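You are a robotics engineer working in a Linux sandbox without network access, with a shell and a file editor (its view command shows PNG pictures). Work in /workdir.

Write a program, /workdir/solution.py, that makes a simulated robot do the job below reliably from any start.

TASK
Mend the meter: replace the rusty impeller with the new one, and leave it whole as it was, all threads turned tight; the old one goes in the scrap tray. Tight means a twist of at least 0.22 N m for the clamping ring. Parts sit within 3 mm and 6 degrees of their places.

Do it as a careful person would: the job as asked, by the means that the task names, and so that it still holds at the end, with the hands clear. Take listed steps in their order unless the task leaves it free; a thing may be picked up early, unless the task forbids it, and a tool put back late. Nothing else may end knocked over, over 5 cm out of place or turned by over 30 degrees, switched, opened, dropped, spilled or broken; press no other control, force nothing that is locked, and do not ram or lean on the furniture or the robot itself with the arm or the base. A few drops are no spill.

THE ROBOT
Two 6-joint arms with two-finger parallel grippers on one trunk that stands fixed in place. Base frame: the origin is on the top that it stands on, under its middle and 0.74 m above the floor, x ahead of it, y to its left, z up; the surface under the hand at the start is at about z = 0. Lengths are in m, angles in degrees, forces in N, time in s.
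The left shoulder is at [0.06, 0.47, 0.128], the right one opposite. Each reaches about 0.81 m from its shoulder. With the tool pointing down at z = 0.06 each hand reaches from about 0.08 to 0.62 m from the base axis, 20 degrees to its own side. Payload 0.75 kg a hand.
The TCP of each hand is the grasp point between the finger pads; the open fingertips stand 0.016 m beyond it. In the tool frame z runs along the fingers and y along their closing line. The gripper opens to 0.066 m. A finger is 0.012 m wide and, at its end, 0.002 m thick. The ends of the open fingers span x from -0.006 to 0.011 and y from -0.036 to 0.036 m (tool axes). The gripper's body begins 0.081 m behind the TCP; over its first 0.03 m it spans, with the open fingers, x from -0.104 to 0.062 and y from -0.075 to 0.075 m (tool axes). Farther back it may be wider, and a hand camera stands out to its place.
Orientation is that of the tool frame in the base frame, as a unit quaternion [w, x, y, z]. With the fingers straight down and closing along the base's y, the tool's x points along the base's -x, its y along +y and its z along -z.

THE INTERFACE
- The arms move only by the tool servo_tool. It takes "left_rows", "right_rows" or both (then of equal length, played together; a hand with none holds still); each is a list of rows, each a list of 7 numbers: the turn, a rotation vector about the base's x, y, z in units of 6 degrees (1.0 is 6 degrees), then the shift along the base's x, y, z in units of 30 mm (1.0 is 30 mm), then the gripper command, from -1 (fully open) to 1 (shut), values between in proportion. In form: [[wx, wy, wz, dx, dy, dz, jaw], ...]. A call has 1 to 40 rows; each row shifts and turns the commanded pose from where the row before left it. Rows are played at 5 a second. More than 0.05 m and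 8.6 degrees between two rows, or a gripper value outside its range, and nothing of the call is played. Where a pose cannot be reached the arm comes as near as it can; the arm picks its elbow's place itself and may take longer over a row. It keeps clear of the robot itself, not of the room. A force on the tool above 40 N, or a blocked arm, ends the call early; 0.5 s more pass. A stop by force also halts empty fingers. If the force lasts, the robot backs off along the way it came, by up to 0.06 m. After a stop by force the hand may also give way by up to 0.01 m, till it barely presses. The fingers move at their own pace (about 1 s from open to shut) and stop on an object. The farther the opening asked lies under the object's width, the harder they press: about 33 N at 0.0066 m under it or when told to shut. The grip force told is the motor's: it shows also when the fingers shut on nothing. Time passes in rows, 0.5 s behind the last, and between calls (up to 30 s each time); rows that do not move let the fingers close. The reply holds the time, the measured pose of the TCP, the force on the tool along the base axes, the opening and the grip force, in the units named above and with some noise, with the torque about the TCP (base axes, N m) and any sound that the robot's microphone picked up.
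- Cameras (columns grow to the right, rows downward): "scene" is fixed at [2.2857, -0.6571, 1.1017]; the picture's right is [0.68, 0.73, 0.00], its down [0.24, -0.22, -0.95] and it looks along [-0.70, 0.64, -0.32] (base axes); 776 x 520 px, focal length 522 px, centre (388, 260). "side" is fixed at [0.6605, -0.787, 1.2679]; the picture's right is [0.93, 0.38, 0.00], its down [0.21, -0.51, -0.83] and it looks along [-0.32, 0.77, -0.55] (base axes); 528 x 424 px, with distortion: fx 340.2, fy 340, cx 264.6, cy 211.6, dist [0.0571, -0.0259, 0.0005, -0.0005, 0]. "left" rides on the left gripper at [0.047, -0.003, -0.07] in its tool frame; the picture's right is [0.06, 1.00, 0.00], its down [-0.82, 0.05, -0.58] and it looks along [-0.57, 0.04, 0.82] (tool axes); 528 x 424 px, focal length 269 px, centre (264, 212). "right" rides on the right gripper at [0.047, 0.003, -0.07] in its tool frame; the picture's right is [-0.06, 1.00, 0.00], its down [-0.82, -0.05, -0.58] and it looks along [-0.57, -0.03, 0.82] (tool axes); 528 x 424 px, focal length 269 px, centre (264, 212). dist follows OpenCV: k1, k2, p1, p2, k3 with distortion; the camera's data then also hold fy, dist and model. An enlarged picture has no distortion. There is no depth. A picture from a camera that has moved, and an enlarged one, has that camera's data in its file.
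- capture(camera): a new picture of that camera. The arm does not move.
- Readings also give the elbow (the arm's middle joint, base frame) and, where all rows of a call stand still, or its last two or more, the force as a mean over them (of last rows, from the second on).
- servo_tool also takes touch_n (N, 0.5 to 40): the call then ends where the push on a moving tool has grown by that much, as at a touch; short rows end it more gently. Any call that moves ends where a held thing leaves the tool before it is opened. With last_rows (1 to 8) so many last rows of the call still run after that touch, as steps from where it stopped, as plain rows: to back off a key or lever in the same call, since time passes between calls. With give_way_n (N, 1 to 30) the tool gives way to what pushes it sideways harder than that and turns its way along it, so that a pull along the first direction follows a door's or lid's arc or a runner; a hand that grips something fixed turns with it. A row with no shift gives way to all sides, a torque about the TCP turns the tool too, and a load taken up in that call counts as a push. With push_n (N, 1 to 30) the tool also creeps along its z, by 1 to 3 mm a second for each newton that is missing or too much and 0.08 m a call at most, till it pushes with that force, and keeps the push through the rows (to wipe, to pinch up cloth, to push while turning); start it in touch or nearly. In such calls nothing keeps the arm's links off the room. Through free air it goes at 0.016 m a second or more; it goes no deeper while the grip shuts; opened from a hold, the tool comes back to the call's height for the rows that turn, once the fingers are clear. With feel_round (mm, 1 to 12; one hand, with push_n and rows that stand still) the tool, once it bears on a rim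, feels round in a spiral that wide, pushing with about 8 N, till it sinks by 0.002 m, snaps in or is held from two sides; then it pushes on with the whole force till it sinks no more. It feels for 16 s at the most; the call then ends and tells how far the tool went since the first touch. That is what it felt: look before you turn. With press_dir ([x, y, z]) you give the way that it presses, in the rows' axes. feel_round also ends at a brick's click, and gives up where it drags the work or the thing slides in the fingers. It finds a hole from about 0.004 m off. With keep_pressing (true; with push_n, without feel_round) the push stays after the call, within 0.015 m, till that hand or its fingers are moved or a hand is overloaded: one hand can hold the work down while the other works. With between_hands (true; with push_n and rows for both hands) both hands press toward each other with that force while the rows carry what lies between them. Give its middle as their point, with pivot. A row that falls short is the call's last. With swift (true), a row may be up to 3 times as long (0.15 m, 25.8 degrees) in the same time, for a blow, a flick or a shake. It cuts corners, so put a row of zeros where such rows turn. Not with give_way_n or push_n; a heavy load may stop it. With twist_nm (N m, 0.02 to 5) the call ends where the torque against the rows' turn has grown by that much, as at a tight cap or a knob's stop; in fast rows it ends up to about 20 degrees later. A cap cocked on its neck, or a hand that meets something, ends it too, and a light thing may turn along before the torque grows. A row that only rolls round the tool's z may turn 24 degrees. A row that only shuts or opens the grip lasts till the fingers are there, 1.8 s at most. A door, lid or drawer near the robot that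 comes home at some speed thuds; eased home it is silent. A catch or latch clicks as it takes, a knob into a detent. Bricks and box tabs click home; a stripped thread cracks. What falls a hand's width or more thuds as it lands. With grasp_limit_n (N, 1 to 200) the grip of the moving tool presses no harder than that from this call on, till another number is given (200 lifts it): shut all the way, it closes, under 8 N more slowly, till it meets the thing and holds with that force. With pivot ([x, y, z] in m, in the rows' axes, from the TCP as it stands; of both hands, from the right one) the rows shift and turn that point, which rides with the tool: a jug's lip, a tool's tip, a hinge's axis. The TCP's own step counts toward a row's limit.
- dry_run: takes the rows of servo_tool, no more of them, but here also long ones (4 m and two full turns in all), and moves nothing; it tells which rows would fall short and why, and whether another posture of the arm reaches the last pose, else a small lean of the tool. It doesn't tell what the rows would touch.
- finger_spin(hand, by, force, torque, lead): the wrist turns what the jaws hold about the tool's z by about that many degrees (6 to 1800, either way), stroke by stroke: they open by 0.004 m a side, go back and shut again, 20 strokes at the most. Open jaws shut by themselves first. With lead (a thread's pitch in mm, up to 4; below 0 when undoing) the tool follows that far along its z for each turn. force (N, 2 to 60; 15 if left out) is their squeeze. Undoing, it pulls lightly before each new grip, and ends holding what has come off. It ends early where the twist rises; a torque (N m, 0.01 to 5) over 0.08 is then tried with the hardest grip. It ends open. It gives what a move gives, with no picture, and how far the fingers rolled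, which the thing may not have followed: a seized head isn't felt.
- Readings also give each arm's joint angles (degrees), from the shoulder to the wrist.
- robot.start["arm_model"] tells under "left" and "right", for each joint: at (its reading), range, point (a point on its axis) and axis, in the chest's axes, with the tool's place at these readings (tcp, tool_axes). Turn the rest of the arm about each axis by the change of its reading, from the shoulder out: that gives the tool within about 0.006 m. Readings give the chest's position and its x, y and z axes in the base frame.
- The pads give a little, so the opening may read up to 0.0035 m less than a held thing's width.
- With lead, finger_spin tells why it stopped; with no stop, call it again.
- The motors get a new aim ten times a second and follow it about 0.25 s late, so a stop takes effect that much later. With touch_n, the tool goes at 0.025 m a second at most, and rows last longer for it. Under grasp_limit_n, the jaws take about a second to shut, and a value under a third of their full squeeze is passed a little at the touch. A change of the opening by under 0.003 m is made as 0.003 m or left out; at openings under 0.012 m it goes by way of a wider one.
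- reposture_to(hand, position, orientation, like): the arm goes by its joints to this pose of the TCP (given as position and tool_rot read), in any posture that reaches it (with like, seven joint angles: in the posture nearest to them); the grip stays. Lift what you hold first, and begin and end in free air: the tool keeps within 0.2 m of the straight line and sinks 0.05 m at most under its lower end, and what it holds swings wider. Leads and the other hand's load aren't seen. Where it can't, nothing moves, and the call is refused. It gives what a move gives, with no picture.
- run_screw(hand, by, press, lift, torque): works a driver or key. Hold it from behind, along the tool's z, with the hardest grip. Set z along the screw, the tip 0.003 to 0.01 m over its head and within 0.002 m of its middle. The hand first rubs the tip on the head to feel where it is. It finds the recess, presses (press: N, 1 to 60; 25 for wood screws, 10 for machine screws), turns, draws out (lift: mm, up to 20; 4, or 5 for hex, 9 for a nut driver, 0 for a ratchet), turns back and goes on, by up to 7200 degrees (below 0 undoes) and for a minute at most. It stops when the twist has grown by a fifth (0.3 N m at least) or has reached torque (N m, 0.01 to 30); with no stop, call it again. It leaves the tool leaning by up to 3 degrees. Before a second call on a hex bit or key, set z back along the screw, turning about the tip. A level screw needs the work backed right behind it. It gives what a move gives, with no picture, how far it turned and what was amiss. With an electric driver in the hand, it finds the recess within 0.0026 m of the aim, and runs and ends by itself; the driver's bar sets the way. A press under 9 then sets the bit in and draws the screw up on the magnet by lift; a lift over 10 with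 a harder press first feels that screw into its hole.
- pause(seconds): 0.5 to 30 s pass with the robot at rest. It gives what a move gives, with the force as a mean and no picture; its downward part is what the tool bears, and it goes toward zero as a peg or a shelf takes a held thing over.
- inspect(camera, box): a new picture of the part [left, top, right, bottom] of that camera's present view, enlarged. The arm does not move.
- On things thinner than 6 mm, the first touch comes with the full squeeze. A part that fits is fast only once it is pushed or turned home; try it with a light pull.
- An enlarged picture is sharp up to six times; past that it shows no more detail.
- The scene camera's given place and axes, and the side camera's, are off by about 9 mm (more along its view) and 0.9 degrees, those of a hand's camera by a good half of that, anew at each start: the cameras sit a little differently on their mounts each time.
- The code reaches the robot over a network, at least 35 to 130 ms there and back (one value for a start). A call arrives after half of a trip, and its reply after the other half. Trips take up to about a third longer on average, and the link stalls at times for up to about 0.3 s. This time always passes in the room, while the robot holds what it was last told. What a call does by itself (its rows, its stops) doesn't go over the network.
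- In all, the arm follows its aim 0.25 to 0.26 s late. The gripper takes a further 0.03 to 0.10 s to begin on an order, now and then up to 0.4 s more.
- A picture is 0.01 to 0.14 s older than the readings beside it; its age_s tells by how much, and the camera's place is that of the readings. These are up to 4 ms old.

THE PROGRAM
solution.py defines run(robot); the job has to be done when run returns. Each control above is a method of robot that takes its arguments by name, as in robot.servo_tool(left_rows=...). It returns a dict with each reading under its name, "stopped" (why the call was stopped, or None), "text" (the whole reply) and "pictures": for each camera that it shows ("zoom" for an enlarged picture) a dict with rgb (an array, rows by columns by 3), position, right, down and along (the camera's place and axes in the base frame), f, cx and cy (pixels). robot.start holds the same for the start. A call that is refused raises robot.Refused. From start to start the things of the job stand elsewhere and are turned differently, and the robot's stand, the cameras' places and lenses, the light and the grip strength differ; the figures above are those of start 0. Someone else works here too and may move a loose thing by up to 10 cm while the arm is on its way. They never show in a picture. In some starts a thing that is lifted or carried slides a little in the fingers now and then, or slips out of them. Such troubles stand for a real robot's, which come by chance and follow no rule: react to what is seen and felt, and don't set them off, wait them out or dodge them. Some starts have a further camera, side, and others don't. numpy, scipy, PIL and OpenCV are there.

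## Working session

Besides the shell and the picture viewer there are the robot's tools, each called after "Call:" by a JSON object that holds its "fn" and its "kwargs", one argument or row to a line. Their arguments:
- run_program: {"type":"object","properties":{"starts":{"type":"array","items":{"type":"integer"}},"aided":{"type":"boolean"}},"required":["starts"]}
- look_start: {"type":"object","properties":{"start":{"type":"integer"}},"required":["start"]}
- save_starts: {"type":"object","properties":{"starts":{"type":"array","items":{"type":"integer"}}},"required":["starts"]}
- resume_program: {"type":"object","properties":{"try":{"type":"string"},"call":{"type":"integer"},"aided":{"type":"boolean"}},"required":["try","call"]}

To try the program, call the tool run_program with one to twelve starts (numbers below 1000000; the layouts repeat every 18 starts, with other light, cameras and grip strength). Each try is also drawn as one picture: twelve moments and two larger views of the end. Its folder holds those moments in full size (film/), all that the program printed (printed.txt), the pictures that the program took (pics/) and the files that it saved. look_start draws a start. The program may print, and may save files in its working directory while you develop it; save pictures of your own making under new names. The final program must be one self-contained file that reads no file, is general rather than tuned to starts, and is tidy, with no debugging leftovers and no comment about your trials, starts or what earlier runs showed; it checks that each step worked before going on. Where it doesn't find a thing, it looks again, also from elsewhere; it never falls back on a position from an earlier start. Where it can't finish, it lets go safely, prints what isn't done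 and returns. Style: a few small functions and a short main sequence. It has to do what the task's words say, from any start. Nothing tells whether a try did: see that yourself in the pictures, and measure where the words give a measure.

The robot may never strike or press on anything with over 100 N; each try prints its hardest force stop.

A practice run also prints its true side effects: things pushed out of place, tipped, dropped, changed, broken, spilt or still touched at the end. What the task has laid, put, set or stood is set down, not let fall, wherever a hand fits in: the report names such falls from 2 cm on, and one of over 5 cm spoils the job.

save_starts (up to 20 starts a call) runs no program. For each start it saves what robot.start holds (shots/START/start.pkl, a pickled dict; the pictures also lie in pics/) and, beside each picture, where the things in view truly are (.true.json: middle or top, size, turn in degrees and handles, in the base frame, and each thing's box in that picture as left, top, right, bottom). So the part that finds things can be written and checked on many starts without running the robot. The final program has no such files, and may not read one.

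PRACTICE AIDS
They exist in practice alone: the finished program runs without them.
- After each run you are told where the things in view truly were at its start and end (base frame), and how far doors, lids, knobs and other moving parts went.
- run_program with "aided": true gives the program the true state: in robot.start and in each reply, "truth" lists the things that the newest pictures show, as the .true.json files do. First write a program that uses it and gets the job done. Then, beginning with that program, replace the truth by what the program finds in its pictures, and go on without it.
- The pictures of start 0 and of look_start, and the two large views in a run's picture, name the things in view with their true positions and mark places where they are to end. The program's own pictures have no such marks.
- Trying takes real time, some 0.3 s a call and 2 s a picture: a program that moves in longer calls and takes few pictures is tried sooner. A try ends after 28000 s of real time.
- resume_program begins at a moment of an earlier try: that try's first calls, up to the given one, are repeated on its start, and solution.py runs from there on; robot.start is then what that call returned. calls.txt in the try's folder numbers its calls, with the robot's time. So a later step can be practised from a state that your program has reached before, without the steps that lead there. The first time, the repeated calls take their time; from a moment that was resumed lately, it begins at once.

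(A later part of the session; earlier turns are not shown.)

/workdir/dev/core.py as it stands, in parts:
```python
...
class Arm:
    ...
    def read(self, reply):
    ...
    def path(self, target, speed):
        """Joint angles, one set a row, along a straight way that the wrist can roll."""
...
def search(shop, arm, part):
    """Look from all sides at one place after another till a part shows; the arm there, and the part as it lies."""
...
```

```bash
cd /workdir/dev && cat > t10.py <<'E'
import re,glob,os,numpy as np
for d in sorted(glob.glob('/workdir/runs/0[45]*')):
    if not os.path.exists(d+'/log.txt'): continue
    L=open(d+'/log.txt').read().split('\n'); s=[]; tot=0
    for i,l in enumerate(L):
        m=re.search(r'roll \w 5.236 twist_nm p\[ *\S+ +\S+ +(\S+) *\] wr(\S+) .*T(\S+) w(\S+)',l)
        if m:
            tot+=int(m[2])+150
            s.append(f'{int(m[2])+150}')
            g=re.search(r'glide.*p\[ *\S+ +\S+ +(\S+) *\] wr.*F\[ *\S+ +\S+ +(\S+) *\].* w(\S+)',L[i+1])
            if g: s.append(f'[{tot}: up {float(g[1])-float(m[1]):.0f} F{g[2]} dw{float(g[3])-float(m[4]):.1f}]')
        if 'CKPT 3' in l: break
    if s: print(os.path.basename(d),*s)
E
python3 t10.py | awk '{print}' | cut -c1-170 | head -130
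```

```text
041_start131 300 299 299 299 [1197: up 13 F-7.1 dw0.0]
041_start136 300 299 299 300 [1198: up 16 F-5.1 dw0.0]
041_start137 300 299 300 300 [1199: up 14 F-7.1 dw0.0]
041_start143 299 299 300 300 [1198: up 16 F-6.3 dw0.0]
041_start144 300 299 299 299 [1197: up 14 F-7.2 dw0.0]
041_start145 300 300 300 300 [1200: up 14 F-5.7 dw0.0]
041_start146 300 299 299 300 [1198: up 14 F-6. dw0.0]
041_start147 299 299 299 299 [1196: up 13 F-6.6 dw0.0]
041_start148 300 300 300 300 [1200: up 14 F-7.1 dw0.0]
041_start149 300 300 300 300 [1200: up 13 F-6.5 dw0.0]
041_start150 299 299 299 300 [1197: up 14 F-6.8 dw0.0]
041_start155 300 299 300 300 [1199: up 14 F-6.3 dw0.0]
043_start115 300 300 299 300 [1199: up 14 F-5.7 dw0.0]
043_start157 299 299 299 300 [1197: up 15 F-6.3 dw0.0]
043_start158 299 299 300 299 [1197: up 14 F-6.8 dw0.0]
043_start159 300 300 300 300 [1200: up 13 F-6.1 dw0.0]
043_start160 300 300 300 300 [1200: up 16 F-5.6 dw0.0]
043_start161 299 299 299 299 [1196: up 15 F-5.6 dw0.0]
043_start162 299 299 299 299 [1196: up 13 F-6.7 dw0.0]
043_start163 299 300 299 300 [1198: up 14 F-6.1 dw0.0]
043_start164 300 299 300 300 [1199: up 11 F-5.2 dw0.0]
043_start165 299 299 300 300 [1198: up 15 F-6.1 dw0.0]
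043_start166 300 300 300 300 [1200: up 13 F-5.4 dw0.0]
044_start400 299 300 299 300 [1198: up 14 F-6.8 dw0.0]
044_start401 299 299 299 300 [1197: up 14 F-5.6 dw0.0]
045_start402 299 300 300 300 [1199: up 13 F-5.9 dw0.0]
045_start403 299 300 300 299 [1198: up 16 F-5.1 dw0.0]
045_start404 300 300 299 299 [1198: up 15 F-5.9 dw0.0]
045_start405 299 300 300 299 [1198: up 13 F-6.1 dw0.0]
045_start406 300 300 299 300 [1199: up 14 F-5. dw0.0]
045_start407 299 300 300 300 [1199: up 15 F-5.6 dw0.0]
045_start408 300 300 300 300 [1200: up 15 F-6.9 dw0.0]
045_start409 299 299 300 300 [1198: up 16 F-6.4 dw0.0]
045_start410 299 299 300 300 [1198: up 14 F-6.2 dw0.0]
045_start411 299 300 299 299 [1197: up 13 F-6.1 dw0.0]
045_start412 300 299 300 300 [1199: up 16 F-6.4 dw0.0]
045_start413 299 300 300 300 [1199: up 15 F-6.1 dw0.0]
050_start421 299 300 300 299 [1198: up 14 F-4.8 dw0.0]
050_start422 299 300 299 300 [1198: up 16 F-6.4 dw0.0]
050_start424 299 299 299 300 [1197: up 13 F-6.8 dw0.0]
050_start425 300 300 300 300 [1200: up 13 F-5.8 dw0.0]
052_start420 300 299 300 299 [1198: up 15 F-5.7 dw0.0] 5 [1203: up 3 F-22.4 dw-0.5] 300 [1503: up 17 F-6.3 dw0.0]
052_start426 300 299 299 299 [1197: up 16 F-6.9 dw0.0] 11 [1208: up 14 F-7.2 dw-0.4]
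052_start427 300 300 299 299 [1198: up 15 F-6.9 dw0.0] 5 [1203: up 14 F-6.7 dw-0.4]
052_start428 299 299 299 299 [1196: up 15 F-6.3 dw0.0] 5 [1201: up 7 F-25.7 dw-0.2] 22 [1223: up 15 F-5.6 dw-0.3]
052_start429 299 300 299 299 [1197: up 12 F-6.5 dw0.0]
052_start430 299 300 300 300 [1199: up 14 F-5.3 dw0.0] 6 [1205: up 4 F-16.4 dw-0.5] 21 [1226: up 3 F-20.6 dw0.0] 21 [1247: up 14 F-2.7 dw-0.2]
053_start431 299 300 299 300 [1198: up 16 F-5.5 dw0.0] 6 [1204: up 8 F-23.8 dw0.0] 300 [1504: up 15 F-6.6 dw0.0]
053_start432 299 299 299 300 [1197: up 15 F-6.9 dw-0.1] 4 [1201: up 3 F-20.6 dw-0.2] 9 [1210: up 5 F-18.4 dw0.2] 300 [1510: up 15 F-6.2 dw0.0]
053_start434 299 299 300 299 [1197: up 15 F-6.7 dw0.0]
053_start438 300 300 300 300 [1200: up 13 F-6.1 dw0.0]
053_start439 300 299 299 299 [1197: up 14 F-5.4 dw0.0]
055_start167 300 300 300 299 [1199: up 14 F-5.9 dw0.0]
055_start168 300 300 299 300 [1199: up 14 F-6.1 dw0.0]
055_start169 300 299 299 299 [1197: up 15 F-5.2 dw0.0]
055_start170 299 299 300 300 [1198: up 15 F-6.3 dw0.0]
055_start171 299 299 299 300 [1197: up 14 F-6.5 dw0.0]
055_start172 299 299 300 299 [1197: up 14 F-5.7 dw0.0]
055_start173 299 299 299 299 [1196: up 14 F-6.9 dw0.0]
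055_start174 299 300 299 300 [1198: up 14 F-6.5 dw0.0]
055_start175 299 300 299 299 [1197: up 14 F-6.9 dw0.0]
055_start176 299 299 299 300 [1197: up 14 F-6.4 dw0.0]
055_start177 300 299 299 300 [1198: up 12 F-6.9 dw0.0]
055_start178 300 299 300 300 [1199: up 14 F-5.8 dw0.0]
056_start167 299 299 300 299 [1197: up 14 F-6.1 dw0.0]
056_start173 299 299 299 299 [1196: up 14 F-7.1 dw0.0]
056_start179 299 299 300 300 [1198: up 14 F-6. dw0.0]
056_start180 299 300 299 299 [1197: up 13 F-6.8 dw0.0]
056_start181 300 300 300 299 [1199: up 14 F-5.7 dw0.0]
056_start182 300 300 299 299 [1198: up 9 F-10.6 dw-0.7] 18 [1216: up 11 F-4.9 dw0.0]
056_start183 300 300 300 299 [1199: up 13 F-6.3 dw0.0]
056_start184 300 300 300 300 [1200: up 14 F-5.7 dw0.0]
056_start185 299 299 300 300 [1198: up 16 F-6. dw0.0]
056_start186 299 300 300 299 [1198: up 13 F-6.6 dw0.0]
056_start187 299 299 299 300 [1197: up 15 F-4.9 dw0.0]
056_start188 300 300 300 300 [1200: up 15 F-4.8 dw0.0]
```

```bash
cd /workdir && sed -n 74,78p runs/056_start182/calls.txt | cut -c1-400; sed 's/  */ /g' runs/056_start188/log.txt | awk '($1>=280 && $1<=296) || ($1>=352 && $1<=368)' | cut -c1-200
```

```text
74 110.0 s servo_tool
75 111.0 s servo_tool
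76 112.6 s servo_tool
77 114.0 s servo_tool
78 115.3 s servo_tool
 280 449.8 glide r miss [ 0.6 -0.7 0.1 -0.1 0. -0.2] p[ 184.9 -245.3 122.3] wr-1 F[-0.9 1. 2.8] T-0.07 w11.5
 281 449.8 look 281 [-0.2 0.1 0.2 0. -0. 0. ] 
 281 449.8 FIT new impeller pic 281 [0.55 0.56 0.55 0.55] step [-0.2 -0.4 1. 0. 0. 0. ] err [ 2.5 -1.5 1.9] tilt 0.1/0 yaw 60/-77.0
 282 452.6 glide r miss [-0.5 0.9 -0. 0.1 -0.2 0.2] p[ 184.1 -243.4 114.5] wr-1 F[ 1.4 -0.6 3.9] T0.04 w11.5
 283 453.7 glide r miss [ 0.1 -0.1 0.1 0.2 -0.1 -0.2] p[ 184.7 -244.3 106.5] wr-1 F[-0.6 1.3 4. ] T-0.09 w11.5
 284 454.7 glide r miss [-0.6 0.6 7.2 0.3 -0.1 -0. ] p[ 184. -243.6 105.7] wr-1 F[-3. -3.5 22.2] T-0.1 w11.5
 285 456.4 push r 3 p[ 183.6 -244.2 101. ] wr-1 F[0.1 1.2 2.9] T-0.12 w11.5
 285 456.4 settle right ([ 183.7 -245.8 80. ] y-0 t0.0)
 286 456.4 look 286 [-0.1 0. 0.1 -0. 0. 0. ] 
 286 456.4 FIT new impeller pic 286 [0.53 0.52 0.53 0.53] step [ 0. -0.5 1.2 0. 0. 0. ] err [ 2.5 -2.1 3.2] tilt 0.2/1 yaw 60/-77.0
 287 459.1 glide r miss [-0.3 -0. -0.1 -0.1 0.2 0.2] p[ 184.3 -243.8 100.9] wr-1 F[-3.3 -1.5 0.5] T-0.09 w11.5
 288 460.1 glide r miss [ 0.3 -0.7 0.5 -0.1 0.1 0.2] p[ 184.9 -244.5 93.4] wr-1 F[-1.4 0.6 4.8] T0.12 w11.5
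 289 461.2 glide r miss [-0.2 -0. -0. -0.1 0.1 0.3] p[ 184.4 -243.8 85.4] wr-1 F[ 0.1 -0.7 3.5] T0.07 w11.5
 290 462.3 glide r miss [ 0.6 0.6 -0.5 -0.1 0. 0.3] p[ 185.2 -243.2 80.1] wr-1 F[-1.4 -0.1 2.8] T0.07 w11.5
 291 463.3 glide r miss [ 0.4 0.8 2.9 0. 0.2 -0.1] p[ 185. -243. 78.8] wr-1 F[ 0. 0.2 13.9] T0.08 w11.5
 292 465.0 push r 3 p[ 185. -243. 78.8] wr-1 F[0.5 0.5 9.5] T0.12 w11.5
 293 465.0 look 293 [-0.2 0.3 -0. -0. -0. -0. ] 
 293 465.0 FIT new impeller pic 293 [0.41 0.51 0.42 0.51] step [ 0.4 0.6 -0.5 -2.3 1.4 0. ] err [ 2.3 -2.3 2.6] tilt 2.7/2 yaw 60/-78.0
 293 465.0 let_go right 0.045
 294 468.0 set_opening r 0.032 p[ 185. -243.7 76.9] wr-2 F[1.9 1.1 2.5] T0.08 w32.6
 295 469.3 glide r miss [ 0.2 0.9 1.2 0.1 -0. 0.1] p[ 185.3 -242.8 98.1] wr-2 F[-0.8 -0.2 -5.4] T0.01 w32.6
 296 470.1 glide r miss [ 1.4 0.2 -0. 0.4 -0.2 -0. ] p[ 186.4 -243.5 121.9] wr-2 F[-0.5 0.6 -4.1] T-0.04 w32.6
 296 470.1 confirm right new impeller ([ 183.7 -245.8 80. ] y-0 t0.0)
 352 546.8 glide r miss [-0.2 0.4 0. 0.1 -0.1 0.1] p[ 182.7 -245.8 115.4] wr150 F[-0.1 1.5 2.3] T-0.02 w56.6
 353 547.9 glide r miss [-0.5 0.3 -0.1 0. 0. -0. ] p[ 182.4 -245.9 109.7] wr150 F[-0.9 1.3 2.7] T-0.07 w56.6
 354 547.9 look 354 [ 0. 0.4 0.1 -0.1 -0. 0. ] 
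 354 547.9 FIT ring pic 354 [0.51 0.51 0.51 0.51] step [ 0. -0.1 -0.1 0. 0. 0. ] err [ 4. -1. 0.] tilt 0.0/0 yaw -149/42.0
 355 551.5 glide r miss [ 0.1 -0. -0.2 0. -0.1 0.1] p[ 183. -246.2 101.6] wr150 F[-0.8 0.6 2.7] T-0.07 w56.6
 356 552.6 glide r miss [-0.3 -0.5 0.5 0. -0.1 0.1] p[ 182.7 -246.7 94.1] wr150 F[0.5 0.6 3.1] T0.04 w56.6
 357 553.6 glide r miss [ 0.3 1.1 -0.1 0. -0.1 0.1] p[ 183.3 -245.2 87.4] wr150 F[0.2 0.3 2.5] T0.04 w56.6
 358 554.7 glide r miss [ 0.2 0.9 4.1 0.3 -0.1 0. ] p[ 183.2 -245.4 84.9] wr150 F[-1.2 0.9 15.5] T-0.04 w56.6
 359 556.3 push r 3 p[ 182.9 -246.6 84.2] wr150 F[0.7 1.9 4. ] T-0.03 w56.6
 359 556.3 settle right ([ 183.7 -245.8 80. ] y46 t0.0)
 360 556.3 look 360 [-0.3 0.1 0. -0. 0. 0.1] 
 360 556.3 FIT ring pic 360 [0.54 0.54 0.54 0.53] step [-0.3 -0.1 0.3 0. 0. 0. ] err [ 3.1 -1.5 0.1] tilt 0.1/1 yaw -149/42.0
 361 559.6 glide r miss [ 0.3 -0.3 -0.4 0.2 0.2 -0. ] p[ 183.5 -246.5 83.9] wr150 F[-4.8 -6.2 0.5] T-0.12 w56.6
 362 561.3 push r 3 p[ 183.6 -247. 81.9] wr150 F[-3.5 -5.8 10.9] T-0.03 w56.6
 363 561.3 look 363 [ 0.1 -0. 0.1 0. -0. -0. ] 
 363 561.3 FIT ring pic 363 [0.54 0.54 0.54 0.54] step [-0.6 -0.3 -0.7 0. 0. 0. ] err [ 3.4 -1.6 -1.1] tilt 0.4/0 yaw -149/42.0
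 363 561.3 screw_on right ring
 365 582.9 roll r -5.235 0.08727 twist_nm p[ 184.2 -247. 79.9] wr-149 F[ -6. -10.4 5.1] T0.19 w56.6
 365 582.9 let_go right
 366 584.2 set_opening r 0.066 p[ 184.7 -244. 78.9] wr-150 F[-2.3 -4. -1.5] T0.1 w65.9
 367 585.4 glide r miss [ 2.8 4.1 3.7 1.1 -0.7 -0.4] p[ 187.5 -239.9 102.6] wr-150 F[ 0. 0.5 -4. ] T-0.05 w65.9
 368 586.2 glide r miss [ 0.4 0.4 0.4 -0. 0.1 -0.1] p[ 185.1 -243.6 114.4] wr-150 F[ 0.2 -0.7 -3.6] T-0.09 w65.9
 368 586.2 confirm right ring ([ 183.7 -245.8 79.2] y136 t0.0)
```

Call:
{"fn": "run_program", "kwargs": {
  "starts": [189,190,191,192,193,194,195,196,197,198,199,203],
  "aided": true
}}

```text
start 189: the program ran to its end; ended at 711 s after 454 calls; force stops 0; side effects: none; picture: runs/057_start189/film.png
truly, at the start (base frame, m): new impeller middle [0.025, -0.224, 0.025], turned -89.0 degrees; meter hood middle [0.245, 0.0, 0.077], turned 90.0 degrees; scrap top [0.02, 0.14, 0.004], turned 90.0 degrees; scrap tray middle [0.02, 0.14, 0.015], turned 90.0 degrees
truly, at the end (base frame, m): new impeller middle [0.246, 0.0, 0.053], turned -90.0 degrees; meter register middle [0.245, -0.001, 0.087], turned 88.0 degrees; meter hood middle [0.245, 0.0, 0.077], turned 90.0 degrees; rusty impeller middle [0.013, 0.142, 0.029], turned 90.0 degrees; scrap top [0.02, 0.14, 0.004], turned 90.0 degrees
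The meter is mended.

start 190: the program ran to its end; ended at 712 s after 443 calls; force stops 0; side effects: none; picture: runs/057_start190/film.png
truly, at the start (base frame, m): new impeller middle [0.366, 0.035, 0.025], turned -153.0 degrees; meter register middle [0.245, 0.05, 0.087], turned 90.0 degrees; meter hood middle [0.245, 0.05, 0.077], turned 90.0 degrees; scrap top [0.02, 0.19, 0.004], turned 90.0 degrees; scrap tray middle [0.02, 0.19, 0.015], turned 90.0 degrees
truly, at the end (base frame, m): meter register middle [0.246, 0.049, 0.087], turned 89.0 degrees; meter hood middle [0.245, 0.05, 0.077], turned 89.0 degrees; rusty impeller middle [0.012, 0.188, 0.029], turned 90.0 degrees; scrap top [0.02, 0.19, 0.004], turned 90.0 degrees
The meter is mended.

start 191: the program ran to its end; ended at 770 s after 496 calls; force stops 0; side effects: none; picture: runs/057_start191/film.png
truly, at the start (base frame, m): new impeller middle [0.117, 0.008, 0.025], turned 20.0 degrees; meter register middle [0.173, -0.103, 0.087], turned 45.0 degrees; meter hood middle [0.173, -0.103, 0.077], turned 45.0 degrees; scrap top [0.113, 0.156, 0.004], turned 45.0 degrees; scrap tray middle [0.113, 0.156, 0.015], turned 45.0 degrees
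truly, at the end (base frame, m): new impeller middle [0.175, -0.102, 0.053], turned 20.0 degrees; meter register middle [0.173, -0.102, 0.087], turned 48.0 degrees; meter hood middle [0.173, -0.103, 0.077], turned 45.0 degrees; rusty impeller middle [0.112, 0.157, 0.029], turned 44.0 degrees; scrap top [0.113, 0.156, 0.004], turned 45.0 degrees
The meter is mended.

start 192: the program ran to its end; ended at 1076 s after 624 calls; force stops 0; side effects: none; picture: runs/057_start192/film.png
truly, at the start (base frame, m): new impeller middle [0.126, -0.04, 0.025], turned 89.0 degrees; meter register middle [0.18, -0.244, 0.087], turned -45.0 degrees; meter hood middle [0.18, -0.244, 0.077], turned -45.0 degrees; scrap top [0.438, -0.184, 0.004], turned -45.0 degrees; scrap tray middle [0.438, -0.184, 0.015], turned -45.0 degrees
truly, at the end (base frame, m): new impeller middle [0.181, -0.243, 0.053], turned 88.0 degrees; meter register middle [0.181, -0.244, 0.087], turned -52.0 degrees; meter hood middle [0.18, -0.244, 0.077], turned -45.0 degrees; rusty impeller middle [0.444, -0.183, 0.029], turned -37.0 degrees; scrap top [0.438, -0.184, 0.004], turned -45.0 degrees; scrap tray middle [0.438, -0.184, 0.015], turned -45.0 degrees
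Trying again: stopped in row 7 (right hand): the held thing left the tool
Trying again: stopped in row 7 (right hand): the held thing left the tool
Trying again: the register has been turned
The meter is mended.

start 193: the program ran to its end; ended at 676 s after 437 calls; force stops 0; side effects: none; picture: runs/057_start193/film.png
truly, at the start (base frame, m): new impeller middle [0.31, 0.193, 0.025], turned -112.0 degrees; meter register middle [0.18, 0.244, 0.087], turned -135.0 degrees; meter hood middle [0.18, 0.244, 0.077], turned -135.0 degrees; scrap top [0.24, -0.014, 0.004], turned -135.0 degrees
truly, at the end (base frame, m): new impeller middle [0.18, 0.243, 0.053], turned -113.0 degrees; meter register middle [0.18, 0.243, 0.087], turned -133.0 degrees; meter hood middle [0.18, 0.244, 0.077], turned -135.0 degrees; rusty impeller middle [0.243, -0.013, 0.029], turned -135.0 degrees; scrap top [0.24, -0.014, 0.004], turned -135.0 degrees
The meter is mended.

start 194: the program ran to its end; ended at 704 s after 452 calls; force stops 0; side effects: none; picture: runs/057_start194/film.png
truly, at the start (base frame, m): new impeller middle [0.136, -0.109, 0.025], turned -7.0 degrees; meter register middle [0.11, -0.244, 0.087], turned -45.0 degrees; meter hood middle [0.11, -0.244, 0.077], turned -45.0 degrees; scrap top [0.368, -0.184, 0.004], turned -45.0 degrees; scrap tray middle [0.368, -0.184, 0.015], turned -45.0 degrees
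truly, at the end (base frame, m): new impeller middle [0.11, -0.245, 0.053], turned -8.0 degrees; meter register middle [0.109, -0.243, 0.087], turned -45.0 degrees; meter hood middle [0.11, -0.244, 0.077], turned -45.0 degrees; rusty impeller middle [0.368, -0.183, 0.029], turned -45.0 degrees; scrap top [0.368, -0.184, 0.004], turned -45.0 degrees; scrap tray middle [0.368, -0.184, 0.015], turned -45.0 degrees
The meter is mended.

start 195: the program ran to its end; ended at 715 s after 468 calls; force stops 0; side effects: none; picture: runs/057_start195/film.png
truly, at the start (base frame, m): new impeller middle [0.095, 0.03, 0.025], turned -147.0 degrees; meter register middle [0.245, 0.0, 0.087], turned 90.0 degrees; meter hood middle [0.245, 0.0, 0.077], turned 90.0 degrees; scrap top [0.02, 0.14, 0.004], turned 90.0 degrees; scrap tray middle [0.02, 0.14, 0.015], turned 90.0 degrees
truly, at the end (base frame, m): new impeller middle [0.245, 0.0, 0.053], turned -147.0 degrees; meter register middle [0.245, 0.0, 0.087], turned 94.0 degrees; meter hood middle [0.245, 0.0, 0.077], turned 92.0 degrees; rusty impeller middle [0.028, 0.141, 0.029], turned 91.0 degrees; scrap top [0.02, 0.14, 0.004], turned 90.0 degrees
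The meter is mended.

start 196: the program ran to its end; ended at 692 s after 445 calls; force stops 0; side effects: none; picture: runs/057_start196/film.png
truly, at the start (base frame, m): new impeller middle [0.039, -0.191, 0.025], turned 97.0 degrees; meter register middle [0.245, 0.0, 0.087], turned 90.0 degrees; meter hood middle [0.245, 0.0, 0.077], turned 90.0 degrees; scrap top [0.02, 0.14, 0.004], turned 90.0 degrees; scrap tray middle [0.02, 0.14, 0.015], turned 90.0 degrees
truly, at the end (base frame, m): meter register middle [0.245, -0.001, 0.087], turned 88.0 degrees; meter hood middle [0.245, 0.0, 0.077], turned 90.0 degrees; rusty impeller middle [0.018, 0.141, 0.029], turned 90.0 degrees; scrap top [0.02, 0.14, 0.004], turned 90.0 degrees
The meter is mended.

start 197: the program ran to its end; ended at 706 s after 445 calls; force stops 0; side effects: none; picture: runs/057_start197/film.png
truly, at the start (base frame, m): new impeller middle [0.255, 0.152, 0.025], turned 21.0 degrees; meter register middle [0.11, 0.244, 0.087], turned -135.0 degrees; meter hood middle [0.11, 0.244, 0.077], turned -135.0 degrees; scrap top [0.17, -0.014, 0.004], turned -135.0 degrees
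truly, at the end (base frame, m): meter register middle [0.11, 0.244, 0.087], turned -134.0 degrees; meter hood middle [0.11, 0.244, 0.077], turned -134.0 degrees; rusty impeller middle [0.164, -0.016, 0.029], turned -135.0 degrees; scrap top [0.17, -0.014, 0.004], turned -135.0 degrees
The meter is mended.

start 198: the program ran to its end; ended at 773 s after 483 calls; force stops 0; side effects: none; picture: runs/057_start198/film.png
truly, at the start (base frame, m): new impeller middle [0.141, -0.167, 0.025], turned 99.0 degrees; meter register middle [0.245, 0.0, 0.087], turned 90.0 degrees; meter hood middle [0.245, 0.0, 0.077], turned 90.0 degrees; scrap top [0.02, 0.14, 0.004], turned 90.0 degrees; scrap tray middle [0.02, 0.14, 0.015], turned 90.0 degrees
truly, at the end (base frame, m): meter register middle [0.245, 0.0, 0.087], turned 92.0 degrees; meter hood middle [0.245, 0.0, 0.077], turned 90.0 degrees; rusty impeller middle [0.017, 0.14, 0.029], turned 90.0 degrees; scrap top [0.02, 0.14, 0.004], turned 90.0 degrees
Trying again: the register is not where it was
The meter is mended.

start 199: the program ran to its end; ended at 717 s after 454 calls; force stops 0; side effects: none; picture: runs/057_start199/film.png
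truly, at the start (base frame, m): new impeller middle [0.129, -0.061, 0.025], turned -60.0 degrees; meter register middle [0.245, 0.0, 0.087], turned 90.0 degrees; meter hood middle [0.245, 0.0, 0.077], turned 90.0 degrees; scrap top [0.02, 0.14, 0.004], turned 90.0 degrees; scrap tray middle [0.02, 0.14, 0.015], turned 90.0 degrees
truly, at the end (base frame, m): new impeller middle [0.245, 0.0, 0.053], turned -60.0 degrees; meter register middle [0.245, 0.0, 0.087], turned 91.0 degrees; meter hood middle [0.245, 0.0, 0.077], turned 93.0 degrees; rusty impeller middle [0.013, 0.141, 0.029], turned 90.0 degrees; scrap top [0.02, 0.14, 0.004], turned 90.0 degrees
The meter is mended.

start 203: the program ran to its end; ended at 807 s after 531 calls; force stops 0; side effects: none; picture: runs/057_start203/film.png
truly, at the start (base frame, m): new impeller middle [0.067, -0.067, 0.025], turned 90.0 degrees; meter register middle [0.173, -0.103, 0.087], turned 45.0 degrees; meter hood middle [0.173, -0.103, 0.077], turned 45.0 degrees; scrap top [0.113, 0.156, 0.004], turned 45.0 degrees; scrap tray middle [0.113, 0.156, 0.015], turned 45.0 degrees
truly, at the end (base frame, m): new impeller middle [0.174, -0.101, 0.053], turned 91.0 degrees; meter register middle [0.173, -0.102, 0.087], turned 46.0 degrees; meter hood middle [0.173, -0.103, 0.077], turned 45.0 degrees; rusty impeller middle [0.116, 0.152, 0.029], turned 45.0 degrees; scrap top [0.113, 0.156, 0.004], turned 45.0 degrees
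Trying again: the new impeller does not go into its seat
The meter is mended.
```

```bash
cd /workdir && python3 dev/sm.py 057 | cut -c1-190
```

```text
== 057_start189  cpu 87 rss 411
   twist (0.18, 0.81) maxFz 11.5 unlocated 0
== 057_start190  cpu 85 rss 407
   twist (0.17, 0.6) maxFz 10.0 unlocated 0
== 057_start191  cpu 96 rss 387
   twist (0.12, 0.57) maxFz 11.5 unlocated 0
== 057_start192  cpu 236 rss 542
   lay_aside register |  78 114.5 !! stopped in row 7 (right hand): the held thing left the tool; the commanded pose is now the measured one | heard thud
   lay_aside register |  78 114.5 XX Mishap stopped in row 7 (right hand): the held thing left the tool
   lay_aside register |  83 124.3 ** TILTED register [-0.012, -0.23, 0.013] 180
   lay_aside register |  131 232.8 !! stopped in row 7 (right hand): the held thing left the tool; the commanded pose is now the measured one | heard thud
   lay_aside register |  131 232.8 XX Mishap stopped in row 7 (right hand): the held thing left the tool
   lay_aside register |  136 240.4 ** TILTED register [0.106, -0.292, 0.024] 90
   lay_aside register |  195 367.0 FIT register pic 195 [0.47 0.43 0.48 0.49] step [ 3.8 2.4 -0.6 0. 0. 0. ] err [-4.3 5. -0.8] tilt 90.0/90 yaw 95/-175.0
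   lay_aside register |  212 391.0 XX Mishap the register has been turned
   slide refit ring  499
   twist (0.12, 0.56) maxFz 14.0 unlocated 0
== 057_start193  cpu 87 rss 378
   twist (0.15, 0.63) maxFz 14.1 unlocated 0
== 057_start194  cpu 95 rss 395
   slide refit new  248
   refit new |  249 378.9 FIT new impeller pic 249 [0.32 0.35 0.34 0.35] step [-0.4 -1.5 0.1 8.8 -2.4 0. ] err [-2.5 2.5 3.7] tilt 11.5/0 yaw 75/-7.0
   slide refit new  251
   slide refit new  254
   refit new |  255 387.8 FIT new impeller pic 255 [0.33 0.45 0.33 0.42] step [-0.5 -2.4 -0. 21.5 -5.9 -0. ] err [-0.8 8.6 5.6] tilt 25.3/4 yaw 75/-7.0
   slide refit new  258
   refit new |  259 394.0 FIT new impeller pic 259 [0.12 0.34 0.18 0.34] step [-0.6 -2. -2. 16.6 -4.6 0. ] err [-3.7 -2.4 0.9] tilt 4.8/1 yaw 74/-8.0
   refit plate |  296 443.0 FIT plate pic 296 [0.61 0.64 0.61 0.64] step [-1.1 -1.5 0. 4.6 -2.7 -0. ] err [-2.8 0.1 0.1] tilt 5.3/2 yaw 135/-45.0
   twist (0.2, 0.71) maxFz 16.9 unlocated 0
== 057_start195  cpu 88 rss 377
   twist (0.2, 0.63) maxFz 12.1 unlocated 0
== 057_start196  cpu 87 rss 410
   twist (0.18, 0.59) maxFz 9.5 unlocated 0
== 057_start197  cpu 88 rss 383
   twist (0.13, 0.57) maxFz 10.0 unlocated 0
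== 057_start198  cpu 106 rss 413
   refit register |  379 625.0 NOFIT register pic 379 [0.02 0.03] step ([ 254.9 -194.8 21. ] y91 t0.0) TRUE [0.197, -0.143, 0.013] tilt 0
   refit register |  379 625.0 XX Mishap the register is not where it was
   twist (0.16, 0.58) maxFz 11.1 unlocated 0
== 057_start199  cpu 88 rss 387
   twist (0.11, 0.56) maxFz 10.1 unlocated 0
== 057_start203  cpu 119 rss 425
   slide refit new  294
   slide refit new  297
   slide refit new  300
   refit new |  301 453.9 FIT new impeller pic 301 [0.34 0.43 0.35 0.43] step [ 0.2 0.5 -0.1 -3.2 1.8 -0. ] err [ 2.9 -6.6 2.7] tilt 4.1/5 yaw 60/91.0
   slide refit new  303
   refit new |  304 458.4 FIT new impeller pic 304 [0.32 0.49 0.32 0.5 ] step [ -0.3 -0.4 -1.9 21. -11.9 -0.2] err [9.5 6.4 4. ] tilt 29.1/9 yaw 60/92.0
   slide refit new  306
   refit new |  306 463.5 XX Mishap the new impeller does not go into its seat
   refit new |  310 467.5 ** TILTED new impeller [0.169, -0.109, 0.118] 15
   refit new |  310 467.5 FIT new impeller pic 310 [0.3 0.49 0.3 0.48] step [-0.5 -0.6 0.7 6.9 -4.1 0.1] err [ 4.3 -5.3 1.6] tilt 15.5/15 yaw 59/94.0
   refit new |  314 472.6 FIT new impeller pic 314 [0.32 0.52 0.32 0.52] step [-0.1 -0.3 0.9 6.6 -4.3 0. ] err [ 3.5 -6.5 2.2] tilt 0.2/1 yaw 57/91.0
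   refit new |  323 483.2 FIT new impeller pic 323 [0.25 0.48 0.29 0.48] step [ 0.2 0.1 0.1 6.1 -3.9 0.1] err [ 2.9 -6.3 2.6] tilt 0.9/1 yaw 57/91.0
   slide refit new  325
   refit new |  326 487.5 FIT new impeller pic 326 [0.25 0.45 0.31 0.46] step [ 0.1 -0. 0.2 5.5 -3.5 0. ] err [ 2.8 -5.8 2.8] tilt 0.5/1 yaw 57/91.0
   slide refit new  328
   refit new |  329 491.8 FIT new impeller pic 329 [0.34 0.49 0.36 0.49] step [ 0.2 0.1 0.2 4.4 -2.9 -0. ] err [ 3.1 -6. 2.9] tilt 1.4/0 yaw 57/91.0
   slide refit new  331
   slide refit new  334
   twist (0.21, 0.66) maxFz 13.7 unlocated 0
```

```bash
cd /workdir && sed 's/  */ /g' runs/057_start203/log.txt | awk '($1>=280 && $1<=340)' | cut -c1-175 | sed 's/new impeller/N/; s/glide r miss/g/'
```

```text
 280 427.9 g [-1.6 -0.3 -2. -0.3 0.1 0.7] p[ 175.8 -107.7 131.2] wr-12 F[0.8 0.3 3.4] T0.05 w11.5
 281 429.2 g [ 0.3 0.4 0.4 -0.6 0.1 0.4] p[ 177.7 -107. 126.3] wr-12 F[-0.5 -0.6 3.5] T0.12 w11.5
 282 430.2 g [ 1. -1.3 0.5 -0. -0. -0.5] p[ 178.3 -108.6 121.1] wr-12 F[2.6 8.4 0.8] T0.11 w11.5
 283 430.2 look 283 [-0.8 -0.1 -0.8 -0.1 0. 0. ] 
 283 430.2 FIT N pic 283 [0.51 0.52 0.51 0.51] step [-0.1 0.1 -0.4 0. 0. 0. ] err [ 3. -6.4 1.1] tilt 0.4/0 yaw 59/89.0
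 284 433.1 g [-1.5 0.7 -1. -0.1 -0.1 -0.3] p[ 175.9 -106.7 111.2] wr-13 F[1.9 1.5 4.2] T0.02 w11.5
 285 434.1 g [-1.1 1.5 3.2 -0. -0. 0. ] p[ 176.3 -105.9 106.4] wr-12 F[-2.9 -1.5 8.3] T-0.09 w11.5
 286 435.7 push r 3 p[ 176.5 -106.1 106.2] wr-12 F[-1.9 -2.8 4.5] T-0.04 w11.5
 286 435.7 settle right ([ 177.4 -107.3 80. ] y-0 t0.0)
 287 435.7 look 287 [-0.6 0.6 0. -0.1 -0.2 -0.1] 
 287 435.7 FIT N pic 287 [0.51 0.51 0.51 0.51] step [-0.2 -0.3 0.9 0. 0. 0. ] err [ 2.8 -5.8 2. ] tilt 0.4/0 yaw 60/90.0
 288 438.5 g [-0.1 0.5 -0.7 -0.2 0. -0. ] p[ 177.5 -106.6 105.5] wr-12 F[ 1.4 8.5 -0.1] T-0.1 w11.5
 289 439.5 g [-0.3 -1.1 0.3 0. 0. -0. ] p[ 177.2 -108.2 97.9] wr-12 F[-0.8 1.1 3.7] T-0.09 w11.5
 290 440.5 g [-0.2 0.5 -0. -0.3 0.1 -0. ] p[ 177.3 -106.6 89.9] wr-12 F[-1.1 0.3 4. ] T-0.13 w11.5
 291 441.5 g [-0.2 0.4 0.3 -0.3 0.1 -0. ] p[ 177.3 -106.7 83.3] wr-12 F[-0.9 1.1 5.7] T-0.12 w11.5
 292 442.5 g [-0.1 0.1 -0.3 -0. 0.1 0. ] p[ 177.4 -106.9 79.4] wr-12 F[-1. 1.2 3.7] T-0.1 w11.5
 293 443.5 g [ 0. 0. 2.6 -0. 0.1 0. ] p[ 177.5 -107. 78.7] wr-12 F[-1. 1.9 12.9] T-0.09 w11.5
 294 445.1 push r 3 p[ 177.5 -107. 78.7] wr-12 F[-2.1 1.7 6.9] T-0.09 w11.5
 295 445.1 look 295 [ 0.8 -0.4 -0.2 0.1 0.2 0.1] 
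 295 445.1 FIT N pic 295 [0.43 0.43 0.43 0.42] step [-0.1 -0.1 0.5 0. 0. 0. ] err [ 3.3 -6.4 2.8] tilt 0.3/1 yaw 60/90.0
 296 447.9 g [-0.9 -0.3 -0. 0.1 0.3 0.1] p[ 178.1 -107.2 78.5] wr-12 F[-3.4 -5.9 3. ] T-0.08 w11.5
 297 449.5 push r 3 p[ 178.1 -106.8 78.5] wr-12 F[-3.5 -5.6 6.3] T-0.06 w11.5
 298 449.5 look 298 [ 0.3 -0. 0. 0. 0.1 0. ] 
 298 449.5 FIT N pic 298 [0.39 0.37 0.39 0.4 ] step [-0.1 -0.1 0.3 0. 0. 0. ] err [ 3.5 -6.2 3.2] tilt 0.3/1 yaw 60/90.0
 299 452.2 g [1.1 0.5 0.4 0. 0.3 0.3] p[ 178.7 -104.9 78.9] wr-12 F[ -5.1 -15.2 2.3] T0.08 w11.5
 300 453.9 push r 3 p[ 178.8 -104.4 78.9] wr-12 F[ -3.6 -13.3 8. ] T0.08 w11.5
 301 453.9 look 301 [-1.3 0.9 0.6 -0.3 -0.3 -0.1] 
 301 453.9 FIT N pic 301 [0.34 0.43 0.35 0.43] step [ 0.2 0.5 -0.1 -3.2 1.8 -0. ] err [ 2.9 -6.6 2.7] tilt 4.1/5 yaw 60/91.0
 302 456.8 g [ 2.4 4. -0.2 0.8 -0.1 0.5] p[ 178.7 -103. 79.3] wr-12 F[1.3 4.3 1.4] T0.07 w11.5
 303 458.4 push r 3 p[ 178.7 -103. 79.2] wr-12 F[-0.1 -1.2 8.7] T0.09 w11.5
 304 458.4 look 304 [ 0.6 -0.2 -0.1 0.1 0.1 0. ] 
 304 458.4 FIT N pic 304 [0.32 0.49 0.32 0.5 ] step [ -0.3 -0.4 -1.9 21. -11.9 -0.2] err [9.5 6.4 4. ] tilt 29.1/9 yaw 60/92.0
 305 461.9 g [ 4.9 10.3 0.9 2.3 -2.1 -0.6] p[182.1 -98.7 79.9] wr-13 lean21 F[-2.7 -5.2 -1.8] T-0.09 w11.5
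 306 463.5 push r 3 p[182.4 -98.9 79.1] wr-13 lean21 F[1.8 4.2 9.9] T-0.02 w11.5
 306 463.5 XX Mishap the N does not go into its seat
 306 463.5 PRINT Trying again: the N does not go into its seat
 306 463.5 recover N
 307 464.7 g [ 0.2 1. -6.8 -0.4 0.5 0.1] p[182.6 -97.9 92.3] wr-12 lean22 F[-1.3 0.7 -5.8] T-0.1 w11.5
 308 466.1 g [-1.2 -1.2 3.8 0.2 0.2 0.5] p[ 181.2 -100.1 153.8] wr-12 F[3.1 9.1 1. ] T0.11 w11.5
 308 466.1 put right N ([ 177.4 -107.3 80. ] y-0 t0.0)
 308 466.1 lower right ([ 177.4 -107.3 80. ] y-0 t0.0)
 309 467.5 g [-0.2 -0.4 -0.6 0.4 -1. -0.7] p[ 177. -108.1 142.6] wr-13 lean23 F[-2.8 -9.8 -2.5] T-0.04 w11.5
 310 467.5 ** TILTED N [0.169, -0.109, 0.118] 15
 310 467.5 look 310 [ 0.6 0. -0. 0.2 0. 0. ] 
 310 467.5 FIT N pic 310 [0.3 0.49 0.3 0.48] step [-0.5 -0.6 0.7 6.9 -4.1 0.1] err [ 4.3 -5.3 1.6] tilt 15.5/15 yaw 59/94.0
 311 470.6 g [-0.3 -0.2 -0.2 -0.7 0.8 0.8] p[ 177.9 -106.4 131.5] wr-14 lean9 F[ 4.8 9.4 -0.9] T0.11 w11.5
 312 471.6 g [-0.4 -0. -1.2 0.3 -0.2 0. ] p[ 177.8 -106.3 124.9] wr-14 F[3.5 9.5 0.1] T0.1 w11.5
 313 472.6 g [ 1.3 0.3 1.8 0.3 -0.5 -0.5] p[ 179.5 -106. 122.6] wr-15 F[-0.1 1.3 3.1] T0.03 w11.5
 314 472.6 look 314 [ 0.1 -0.1 -0. -0.1 0.1 0. ] 
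 314 472.6 FIT N pic 314 [0.32 0.52 0.32 0.52] step [-0.1 -0.3 0.9 6.6 -4.3 0. ] err [ 3.5 -6.5 2.2] tilt 0.2/1 yaw 57/91.0
 315 475.5 g [ 1.4 -0.9 -0.4 0.1 -0.3 -0.3] p[ 179.5 -106.8 114.1] wr-15 F[1. 2.1 2.8] T-0.08 w11.5
 316 476.5 g [-0.1 1.3 0.1 0.1 -0.2 -0. ] p[ 178. -104.6 106.2] wr-15 F[ 1.2 -0.2 2.7] T0.0 w11.5
 317 477.5 g [-0.8 -1. 0.5 -0.2 -0.2 -0. ] p[ 177.3 -106.9 98.7] wr-15 F[0.2 2.5 4.3] T-0.06 w11.5
 318 478.5 g [-0.4 0.9 -0.4 -0.2 -0.2 0. ] p[ 177.8 -105.1 90.3] wr-15 F[-0.7 1.8 3.5] T-0.1 w11.5
 319 479.5 g [ 0.1 0.5 -0.2 -0.2 -0.2 0. ] p[ 178.2 -105.4 82.9] wr-15 F[-0.2 0.9 5. ] T-0.1 w11.5
 320 480.5 g [ 0.4 0.1 -0.7 -0.2 -0.2 0. ] p[ 178.5 -105.8 78.7] wr-15 F[-0.2 1.3 6.1] T-0.08 w11.5
 321 481.6 g [ 0.3 -0. 2.9 0.1 -0.2 0. ] p[ 178.4 -106. 78.7] wr-15 F[1.2 4.2 9.1] T-0.07 w11.5
 322 483.2 push r 3 p[ 178.4 -106. 78.7] wr-15 F[0.3 1.3 5.8] T-0.13 w11.5
 322 483.2 settle right ([ 177.4 -107.3 80. ] y-0 t0.0)
 323 483.2 look 323 [-1. 0.6 0.2 -0.1 -0.2 -0.1] 
 323 483.2 FIT N pic 323 [0.25 0.48 0.29 0.48] step [ 0.2 0.1 0.1 6.1 -3.9 0.1] err [ 2.9 -6.3 2.6] tilt 0.9/1 yaw 57/91.0
 324 485.9 g [-0. -0.2 -0.2 -0.1 -0.1 0. ] p[ 178. -106.2 78.8] wr-15 F[ 2.3 8.5 -0.9] T-0.02 w11.5
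 325 487.5 push r 3 p[ 178.1 -106.3 78.9] wr-15 F[1.7 5.4 8.4] T0.0 w11.5
 326 487.5 look 326 [ 0. -0.1 -0.2 -0. -0.1 0. ] 
 326 487.5 FIT N pic 326 [0.25 0.45 0.31 0.46] step [ 0.1 -0. 0.2 5.5 -3.5 0. ] err [ 2.8 -5.8 2.8] tilt 0.5/1 yaw 57/91.0
 327 490.1 g [-1. -0. -0.1 -0. 0.3 0.2] p[ 178.4 -106.1 78.6] wr-15 F[-1.6 -4.7 2.2] T0.11 w11.5
 328 491.8 push r 3 p[ 178.5 -105.6 78.6] wr-15 F[-1.4 -2. 7.8] T0.05 w11.5
 329 491.8 look 329 [-0. -0. 0.2 -0. -0. -0. ] 
 329 491.8 FIT N pic 329 [0.34 0.49 0.36 0.49] step [ 0.2 0.1 0.2 4.4 -2.9 -0. ] err [ 3.1 -6. 2.9] tilt 1.4/0 yaw 57/91.0
 330 494.4 g [1.1 0.3 0.1 0.3 0.1 0.4] p[ 179.1 -104.5 79. ] wr-15 F[2.4 4.3 1.5] T0.09 w11.5
 331 496.0 push r 3 p[ 178.9 -104.3 79.1] wr-15 F[0.3 0. 9. ] T0.06 w11.5
 332 496.0 look 332 [-0.4 0.6 -0. -0.1 -0. -0. ] 
 332 496.0 FIT N pic 332 [0.45 0.45 0.45 0.45] step [ 0.9 1.2 -1.4 0. 0. 0. ] err [ 3.5 -5.6 1.9] tilt 4.7/3 yaw 57/91.0
 333 499.1 g [1.4 1.1 0.2 0.7 0.1 0.1] p[ 177.5 -106.1 79.2] wr-15 F[ 3.5 7.2 -1.2] T0.12 w11.5
 334 500.7 push r 3 p[ 177.7 -105.7 78.6] wr-15 F[0.2 1.7 7. ] T0.06 w11.5
 334 500.7 let_go right 0.045
 335 501.9 set_opening r 0.032 p[ 178.5 -102.7 78.4] wr-16 F[2. 3.9 2.7] T0.06 w31.7
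 336 503.1 g [ 0.5 0.8 2.8 0.5 -0.3 -0. ] p[ 179. -101.9 101.2] wr-16 F[ 0. -0.2 -4.3] T0.01 w31.7
 337 503.9 g [-0.2 0.9 -0.9 0. 0. -0.2] p[ 178.3 -101.8 122.6] wr-16 F[-2.8 -7.9 -2. ] T0.04 w31.7
 337 503.9 confirm right N ([ 177.4 -107.3 80. ] y-0 t0.0)
 338 503.9 look 338 [ 0.6 -0.8 -1.1 0.4 0.1 0.1] 
 338 503.9 FIT N pic 338 [0.46 0.49 0.46 0.49] step [ 0.2 -0.5 0. -0. 1.3 -0. ] err [ 3.4 -5.4 0. ] tilt 1.3/0 yaw 0/91.0
 338 503.9 CKPT 6 338
 338 503.9 refit plate
 338 503.9 pick right plate ([ 177.4 -107.3 86. ] y45 t0.0)
 338 503.9 make_way right
 338 503.9 take_hold right plate ([0. 0. 0.] y15 t180.0)
 339 507.2 set_opening r 0.044 p[ 178.3 -101.1 122.4] wr-16 F[-0.1 -0.5 0.8] T0.03 w43.5
 340 508.2 g [ 0.8 -0.6 0.1 0.3 0.2 0.1] p[ 179. -101.7 150.1] wr-16 F[ 0.1 1.1 -5.3] T-0.11 w43.5
```

```bash
cd /workdir && sed 's/  */ /g' runs/057_start194/log.txt | awk '($1>=232 && $1<=264)' | cut -c1-175 | sed 's/new impeller/N/; s/glide r miss/g/'
```

```text
 232 359.8 g [ 0.2 -0.7 -0.6 -0.4 0. -0.2] p[ 107.1 -244.8 144.2] wr-4 F[-1.1 1.5 2.6] T-0.1 w11.5
 233 359.8 look 233 [0.5 0.2 0.1 0.1 0. 0. ] 
 233 359.8 FIT N pic 233 [0.5 0.5 0.5 0.51] step [-0.1 -0.9 1.7 0. 0. 0. ] err [-3.6 -0.7 1.6] tilt 0.2/1 yaw 75/-7.0
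 234 362.6 g [ 0.2 -0.4 -0.3 -0.3 0.2 0.1] p[ 107.3 -243.6 132.4] wr-3 F[0.3 0.7 3.7] T-0.13 w11.5
 235 363.6 g [-0. 0.5 0.7 -0.3 0.2 0.2] p[ 107.1 -242.7 127.4] wr-3 F[0.8 0.8 4.5] T-0.14 w11.5
 236 364.6 g [ 0. 0. -0.6 -0.2 0.2 0.2] p[ 107.2 -243.2 120.4] wr-3 F[-1.2 2.2 3.6] T-0.07 w11.5
 237 364.6 look 237 [-0.1 0. 0.3 -0.1 0. 0. ] 
 237 364.6 FIT N pic 237 [0.51 0.52 0.51 0.52] step [-0.1 -0.5 1.3 0. 0. 0. ] err [-3.3 -1.2 2.9] tilt 0.3/1 yaw 75/-7.0
 238 367.3 g [-0.1 -0.1 0.6 -0.3 0.2 0.2] p[ 107.3 -242.8 113.2] wr-3 F[0.2 2.2 3.5] T0.11 w11.5
 239 368.3 g [-0.1 -0.1 -0.3 -0.3 0.3 0.1] p[ 107.3 -242.8 104.9] wr-3 F[0.1 0.7 3.6] T0.08 w11.5
 240 369.2 g [ 0.1 -0. -0. -0.1 0.1 -0.1] p[ 107.5 -242.7 96.9] wr-3 F[-1. 1. 4.] T-0.09 w11.5
 241 370.2 g [ 0.1 -0.2 0.1 -0.1 0.1 -0.2] p[ 107.5 -242.9 89. ] wr-3 F[-0.2 0.5 3.4] T-0.04 w11.5
 242 371.2 g [-0.1 0.1 0.7 -0.3 0.2 -0.1] p[ 107.2 -242.6 83.2] wr-3 F[ 0.8 -0.5 9.1] T0.05 w11.5
 243 372.2 g [-0. 0.2 -0.6 0.3 -0.2 0.2] p[ 107.3 -242.5 78.9] wr-3 F[ 1.5 -1. 8.4] T0.11 w11.5
 244 373.2 g [-0. 0.2 3.1 0.3 -0.2 0.1] p[ 107.3 -242.5 78.9] wr-3 F[ 0. -0.2 16.9] T0.11 w11.5
 245 374.8 push r 3 p[ 107.3 -242.5 78.9] wr-3 F[-0.8 0.6 9.2] T0.05 w11.5
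 245 374.8 settle right ([ 107. -244. 80.] y-0 t0.0)
 246 374.8 look 246 [-0.4 0.2 0.1 -0.1 -0.1 -0. ] 
 246 374.8 FIT N pic 246 [0.37 0.41 0.37 0.4 ] step [ 0.3 0.5 0.1 -2.2 0.6 -0. ] err [-3.3 -1.7 3.3] tilt 2.1/2 yaw 75/-7.0
 247 377.4 g [-0.2 -0.8 -0.2 -0.3 -0.1 0.1] p[ 106.9 -243.9 78.8] wr-3 F[0.1 3.7 3.6] T0.07 w11.5
 248 378.9 push r 3 p[ 106.9 -243.9 78.7] wr-3 F[-0.3 3.8 5.6] T0.14 w11.5
 249 378.9 look 249 [-0.2 -0. -0.1 0. 0. -0. ] 
 249 378.9 FIT N pic 249 [0.32 0.35 0.34 0.35] step [-0.4 -1.5 0.1 8.8 -2.4 0. ] err [-2.5 2.5 3.7] tilt 11.5/0 yaw 75/-7.0
 250 381.8 g [-0.2 4.7 2.1 1.5 -0.4 -0.3] p[ 108.5 -237.8 80.3] wr-4 F[-2.6 -3.7 -3. ] T-0.14 w11.5
 251 383.3 push r 3 p[ 108.9 -237.6 79.4] wr-3 F[-2.2 -3.9 12.9] T0.05 w11.5
 252 383.3 look 252 [-0.1 -0.1 0.1 -0. -0.1 -0. ] 
 252 383.3 FIT N pic 252 [0.38 0.45 0.38 0.45] step [ 0.6 1.6 -0.7 -2.7 0.7 -0. ] err [-3.2 -0.8 3. ] tilt 10.6/10 yaw 75/-7.0
 253 386.2 g [ 0.4 0.1 -0.7 -0. 0.1 -0. ] p[ 107.5 -241.9 78.8] wr-4 F[0.3 2.5 5.7] T-0.06 w11.7
 254 387.8 push r 3 p[ 107.5 -241.9 78.8] wr-4 F[0.8 0.7 5. ] T-0.01 w11.5
 255 387.8 look 255 [ 0.6 0.1 0.3 -0. 0.1 0. ] 
 255 387.8 FIT N pic 255 [0.33 0.45 0.33 0.42] step [-0.5 -2.4 -0. 21.5 -5.9 -0. ] err [-0.8 8.6 5.6] tilt 25.3/4 yaw 75/-7.0
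 256 391.0 g [ 3.2 7.1 3.4 1.9 -0.6 -0.4] p[ 109.1 -235.7 81.4] wr-4 lean20 F[-2. -2.9 -2.4] T-0.06 w11.7
 257 392.4 g [ 1.3 0.7 3.2 0.4 -0.2 -0.2] p[ 107.2 -242. 78.3] wr-4 lean22 F[ 4.1 2.8 12.2] T-0.01 w11.5
 258 394.0 push r 3 p[ 107.1 -242.4 78.4] wr-4 lean22 F[3.2 2.5 4.5] T-0.08 w11.5
 259 394.0 look 259 [ 1.1 -0.1 -0.4 0.1 0.2 0. ] 
 259 394.0 FIT N pic 259 [0.12 0.34 0.18 0.34] step [-0.6 -2. -2. 16.6 -4.6 0. ] err [-3.7 -2.4 0.9] tilt 4.8/1 yaw 74/-8.0
 259 394.0 let_go right 0.045
 260 397.8 set_opening r 0.032 p[ 107.9 -242.1 77.8] wr-4 lean22 F[1. 0.9 0.6] T-0.01 w31.7
 261 399.0 g [-2.3 -4.4 -3.1 -1.2 0.7 0. ] p[ 105.7 -246.5 94.7] wr-4 lean23 F[ 1.2 -1.6 -5.7] T-0.04 w31.7
 262 400.4 g [-1.5 -1.6 0.8 -0.2 0.1 0.5] p[ 106.5 -243.8 123.6] wr-3 F[4.1 6.4 2. ] T0.08 w31.7
 262 400.4 confirm right N ([ 107. -244. 80.] y-0 t0.0)
 263 400.4 look 263 [ 0. 0.8 0.4 -0.3 0.1 0.1] 
 263 400.4 FIT N pic 263 [0.45 0.46 0.45 0.47] step [-0.6 0.5 0. 0. 0. 0. ] err [-3.6 -0.1 0. ] tilt 0.0/0 yaw 1/-8.0
 263 400.4 CKPT 6 263
 263 400.4 refit plate
 263 400.4 pick right plate ([ 107. -244. 86.] y135 t0.0)
 263 400.4 make_way right
 263 400.4 take_hold right plate ([0. 0. 0.] y-75 t180.0)
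 264 403.9 set_opening r 0.044 p[ 106.2 -243.6 124.1] wr-3 F[0.9 1.3 0.5] T0.0 w43.6
```

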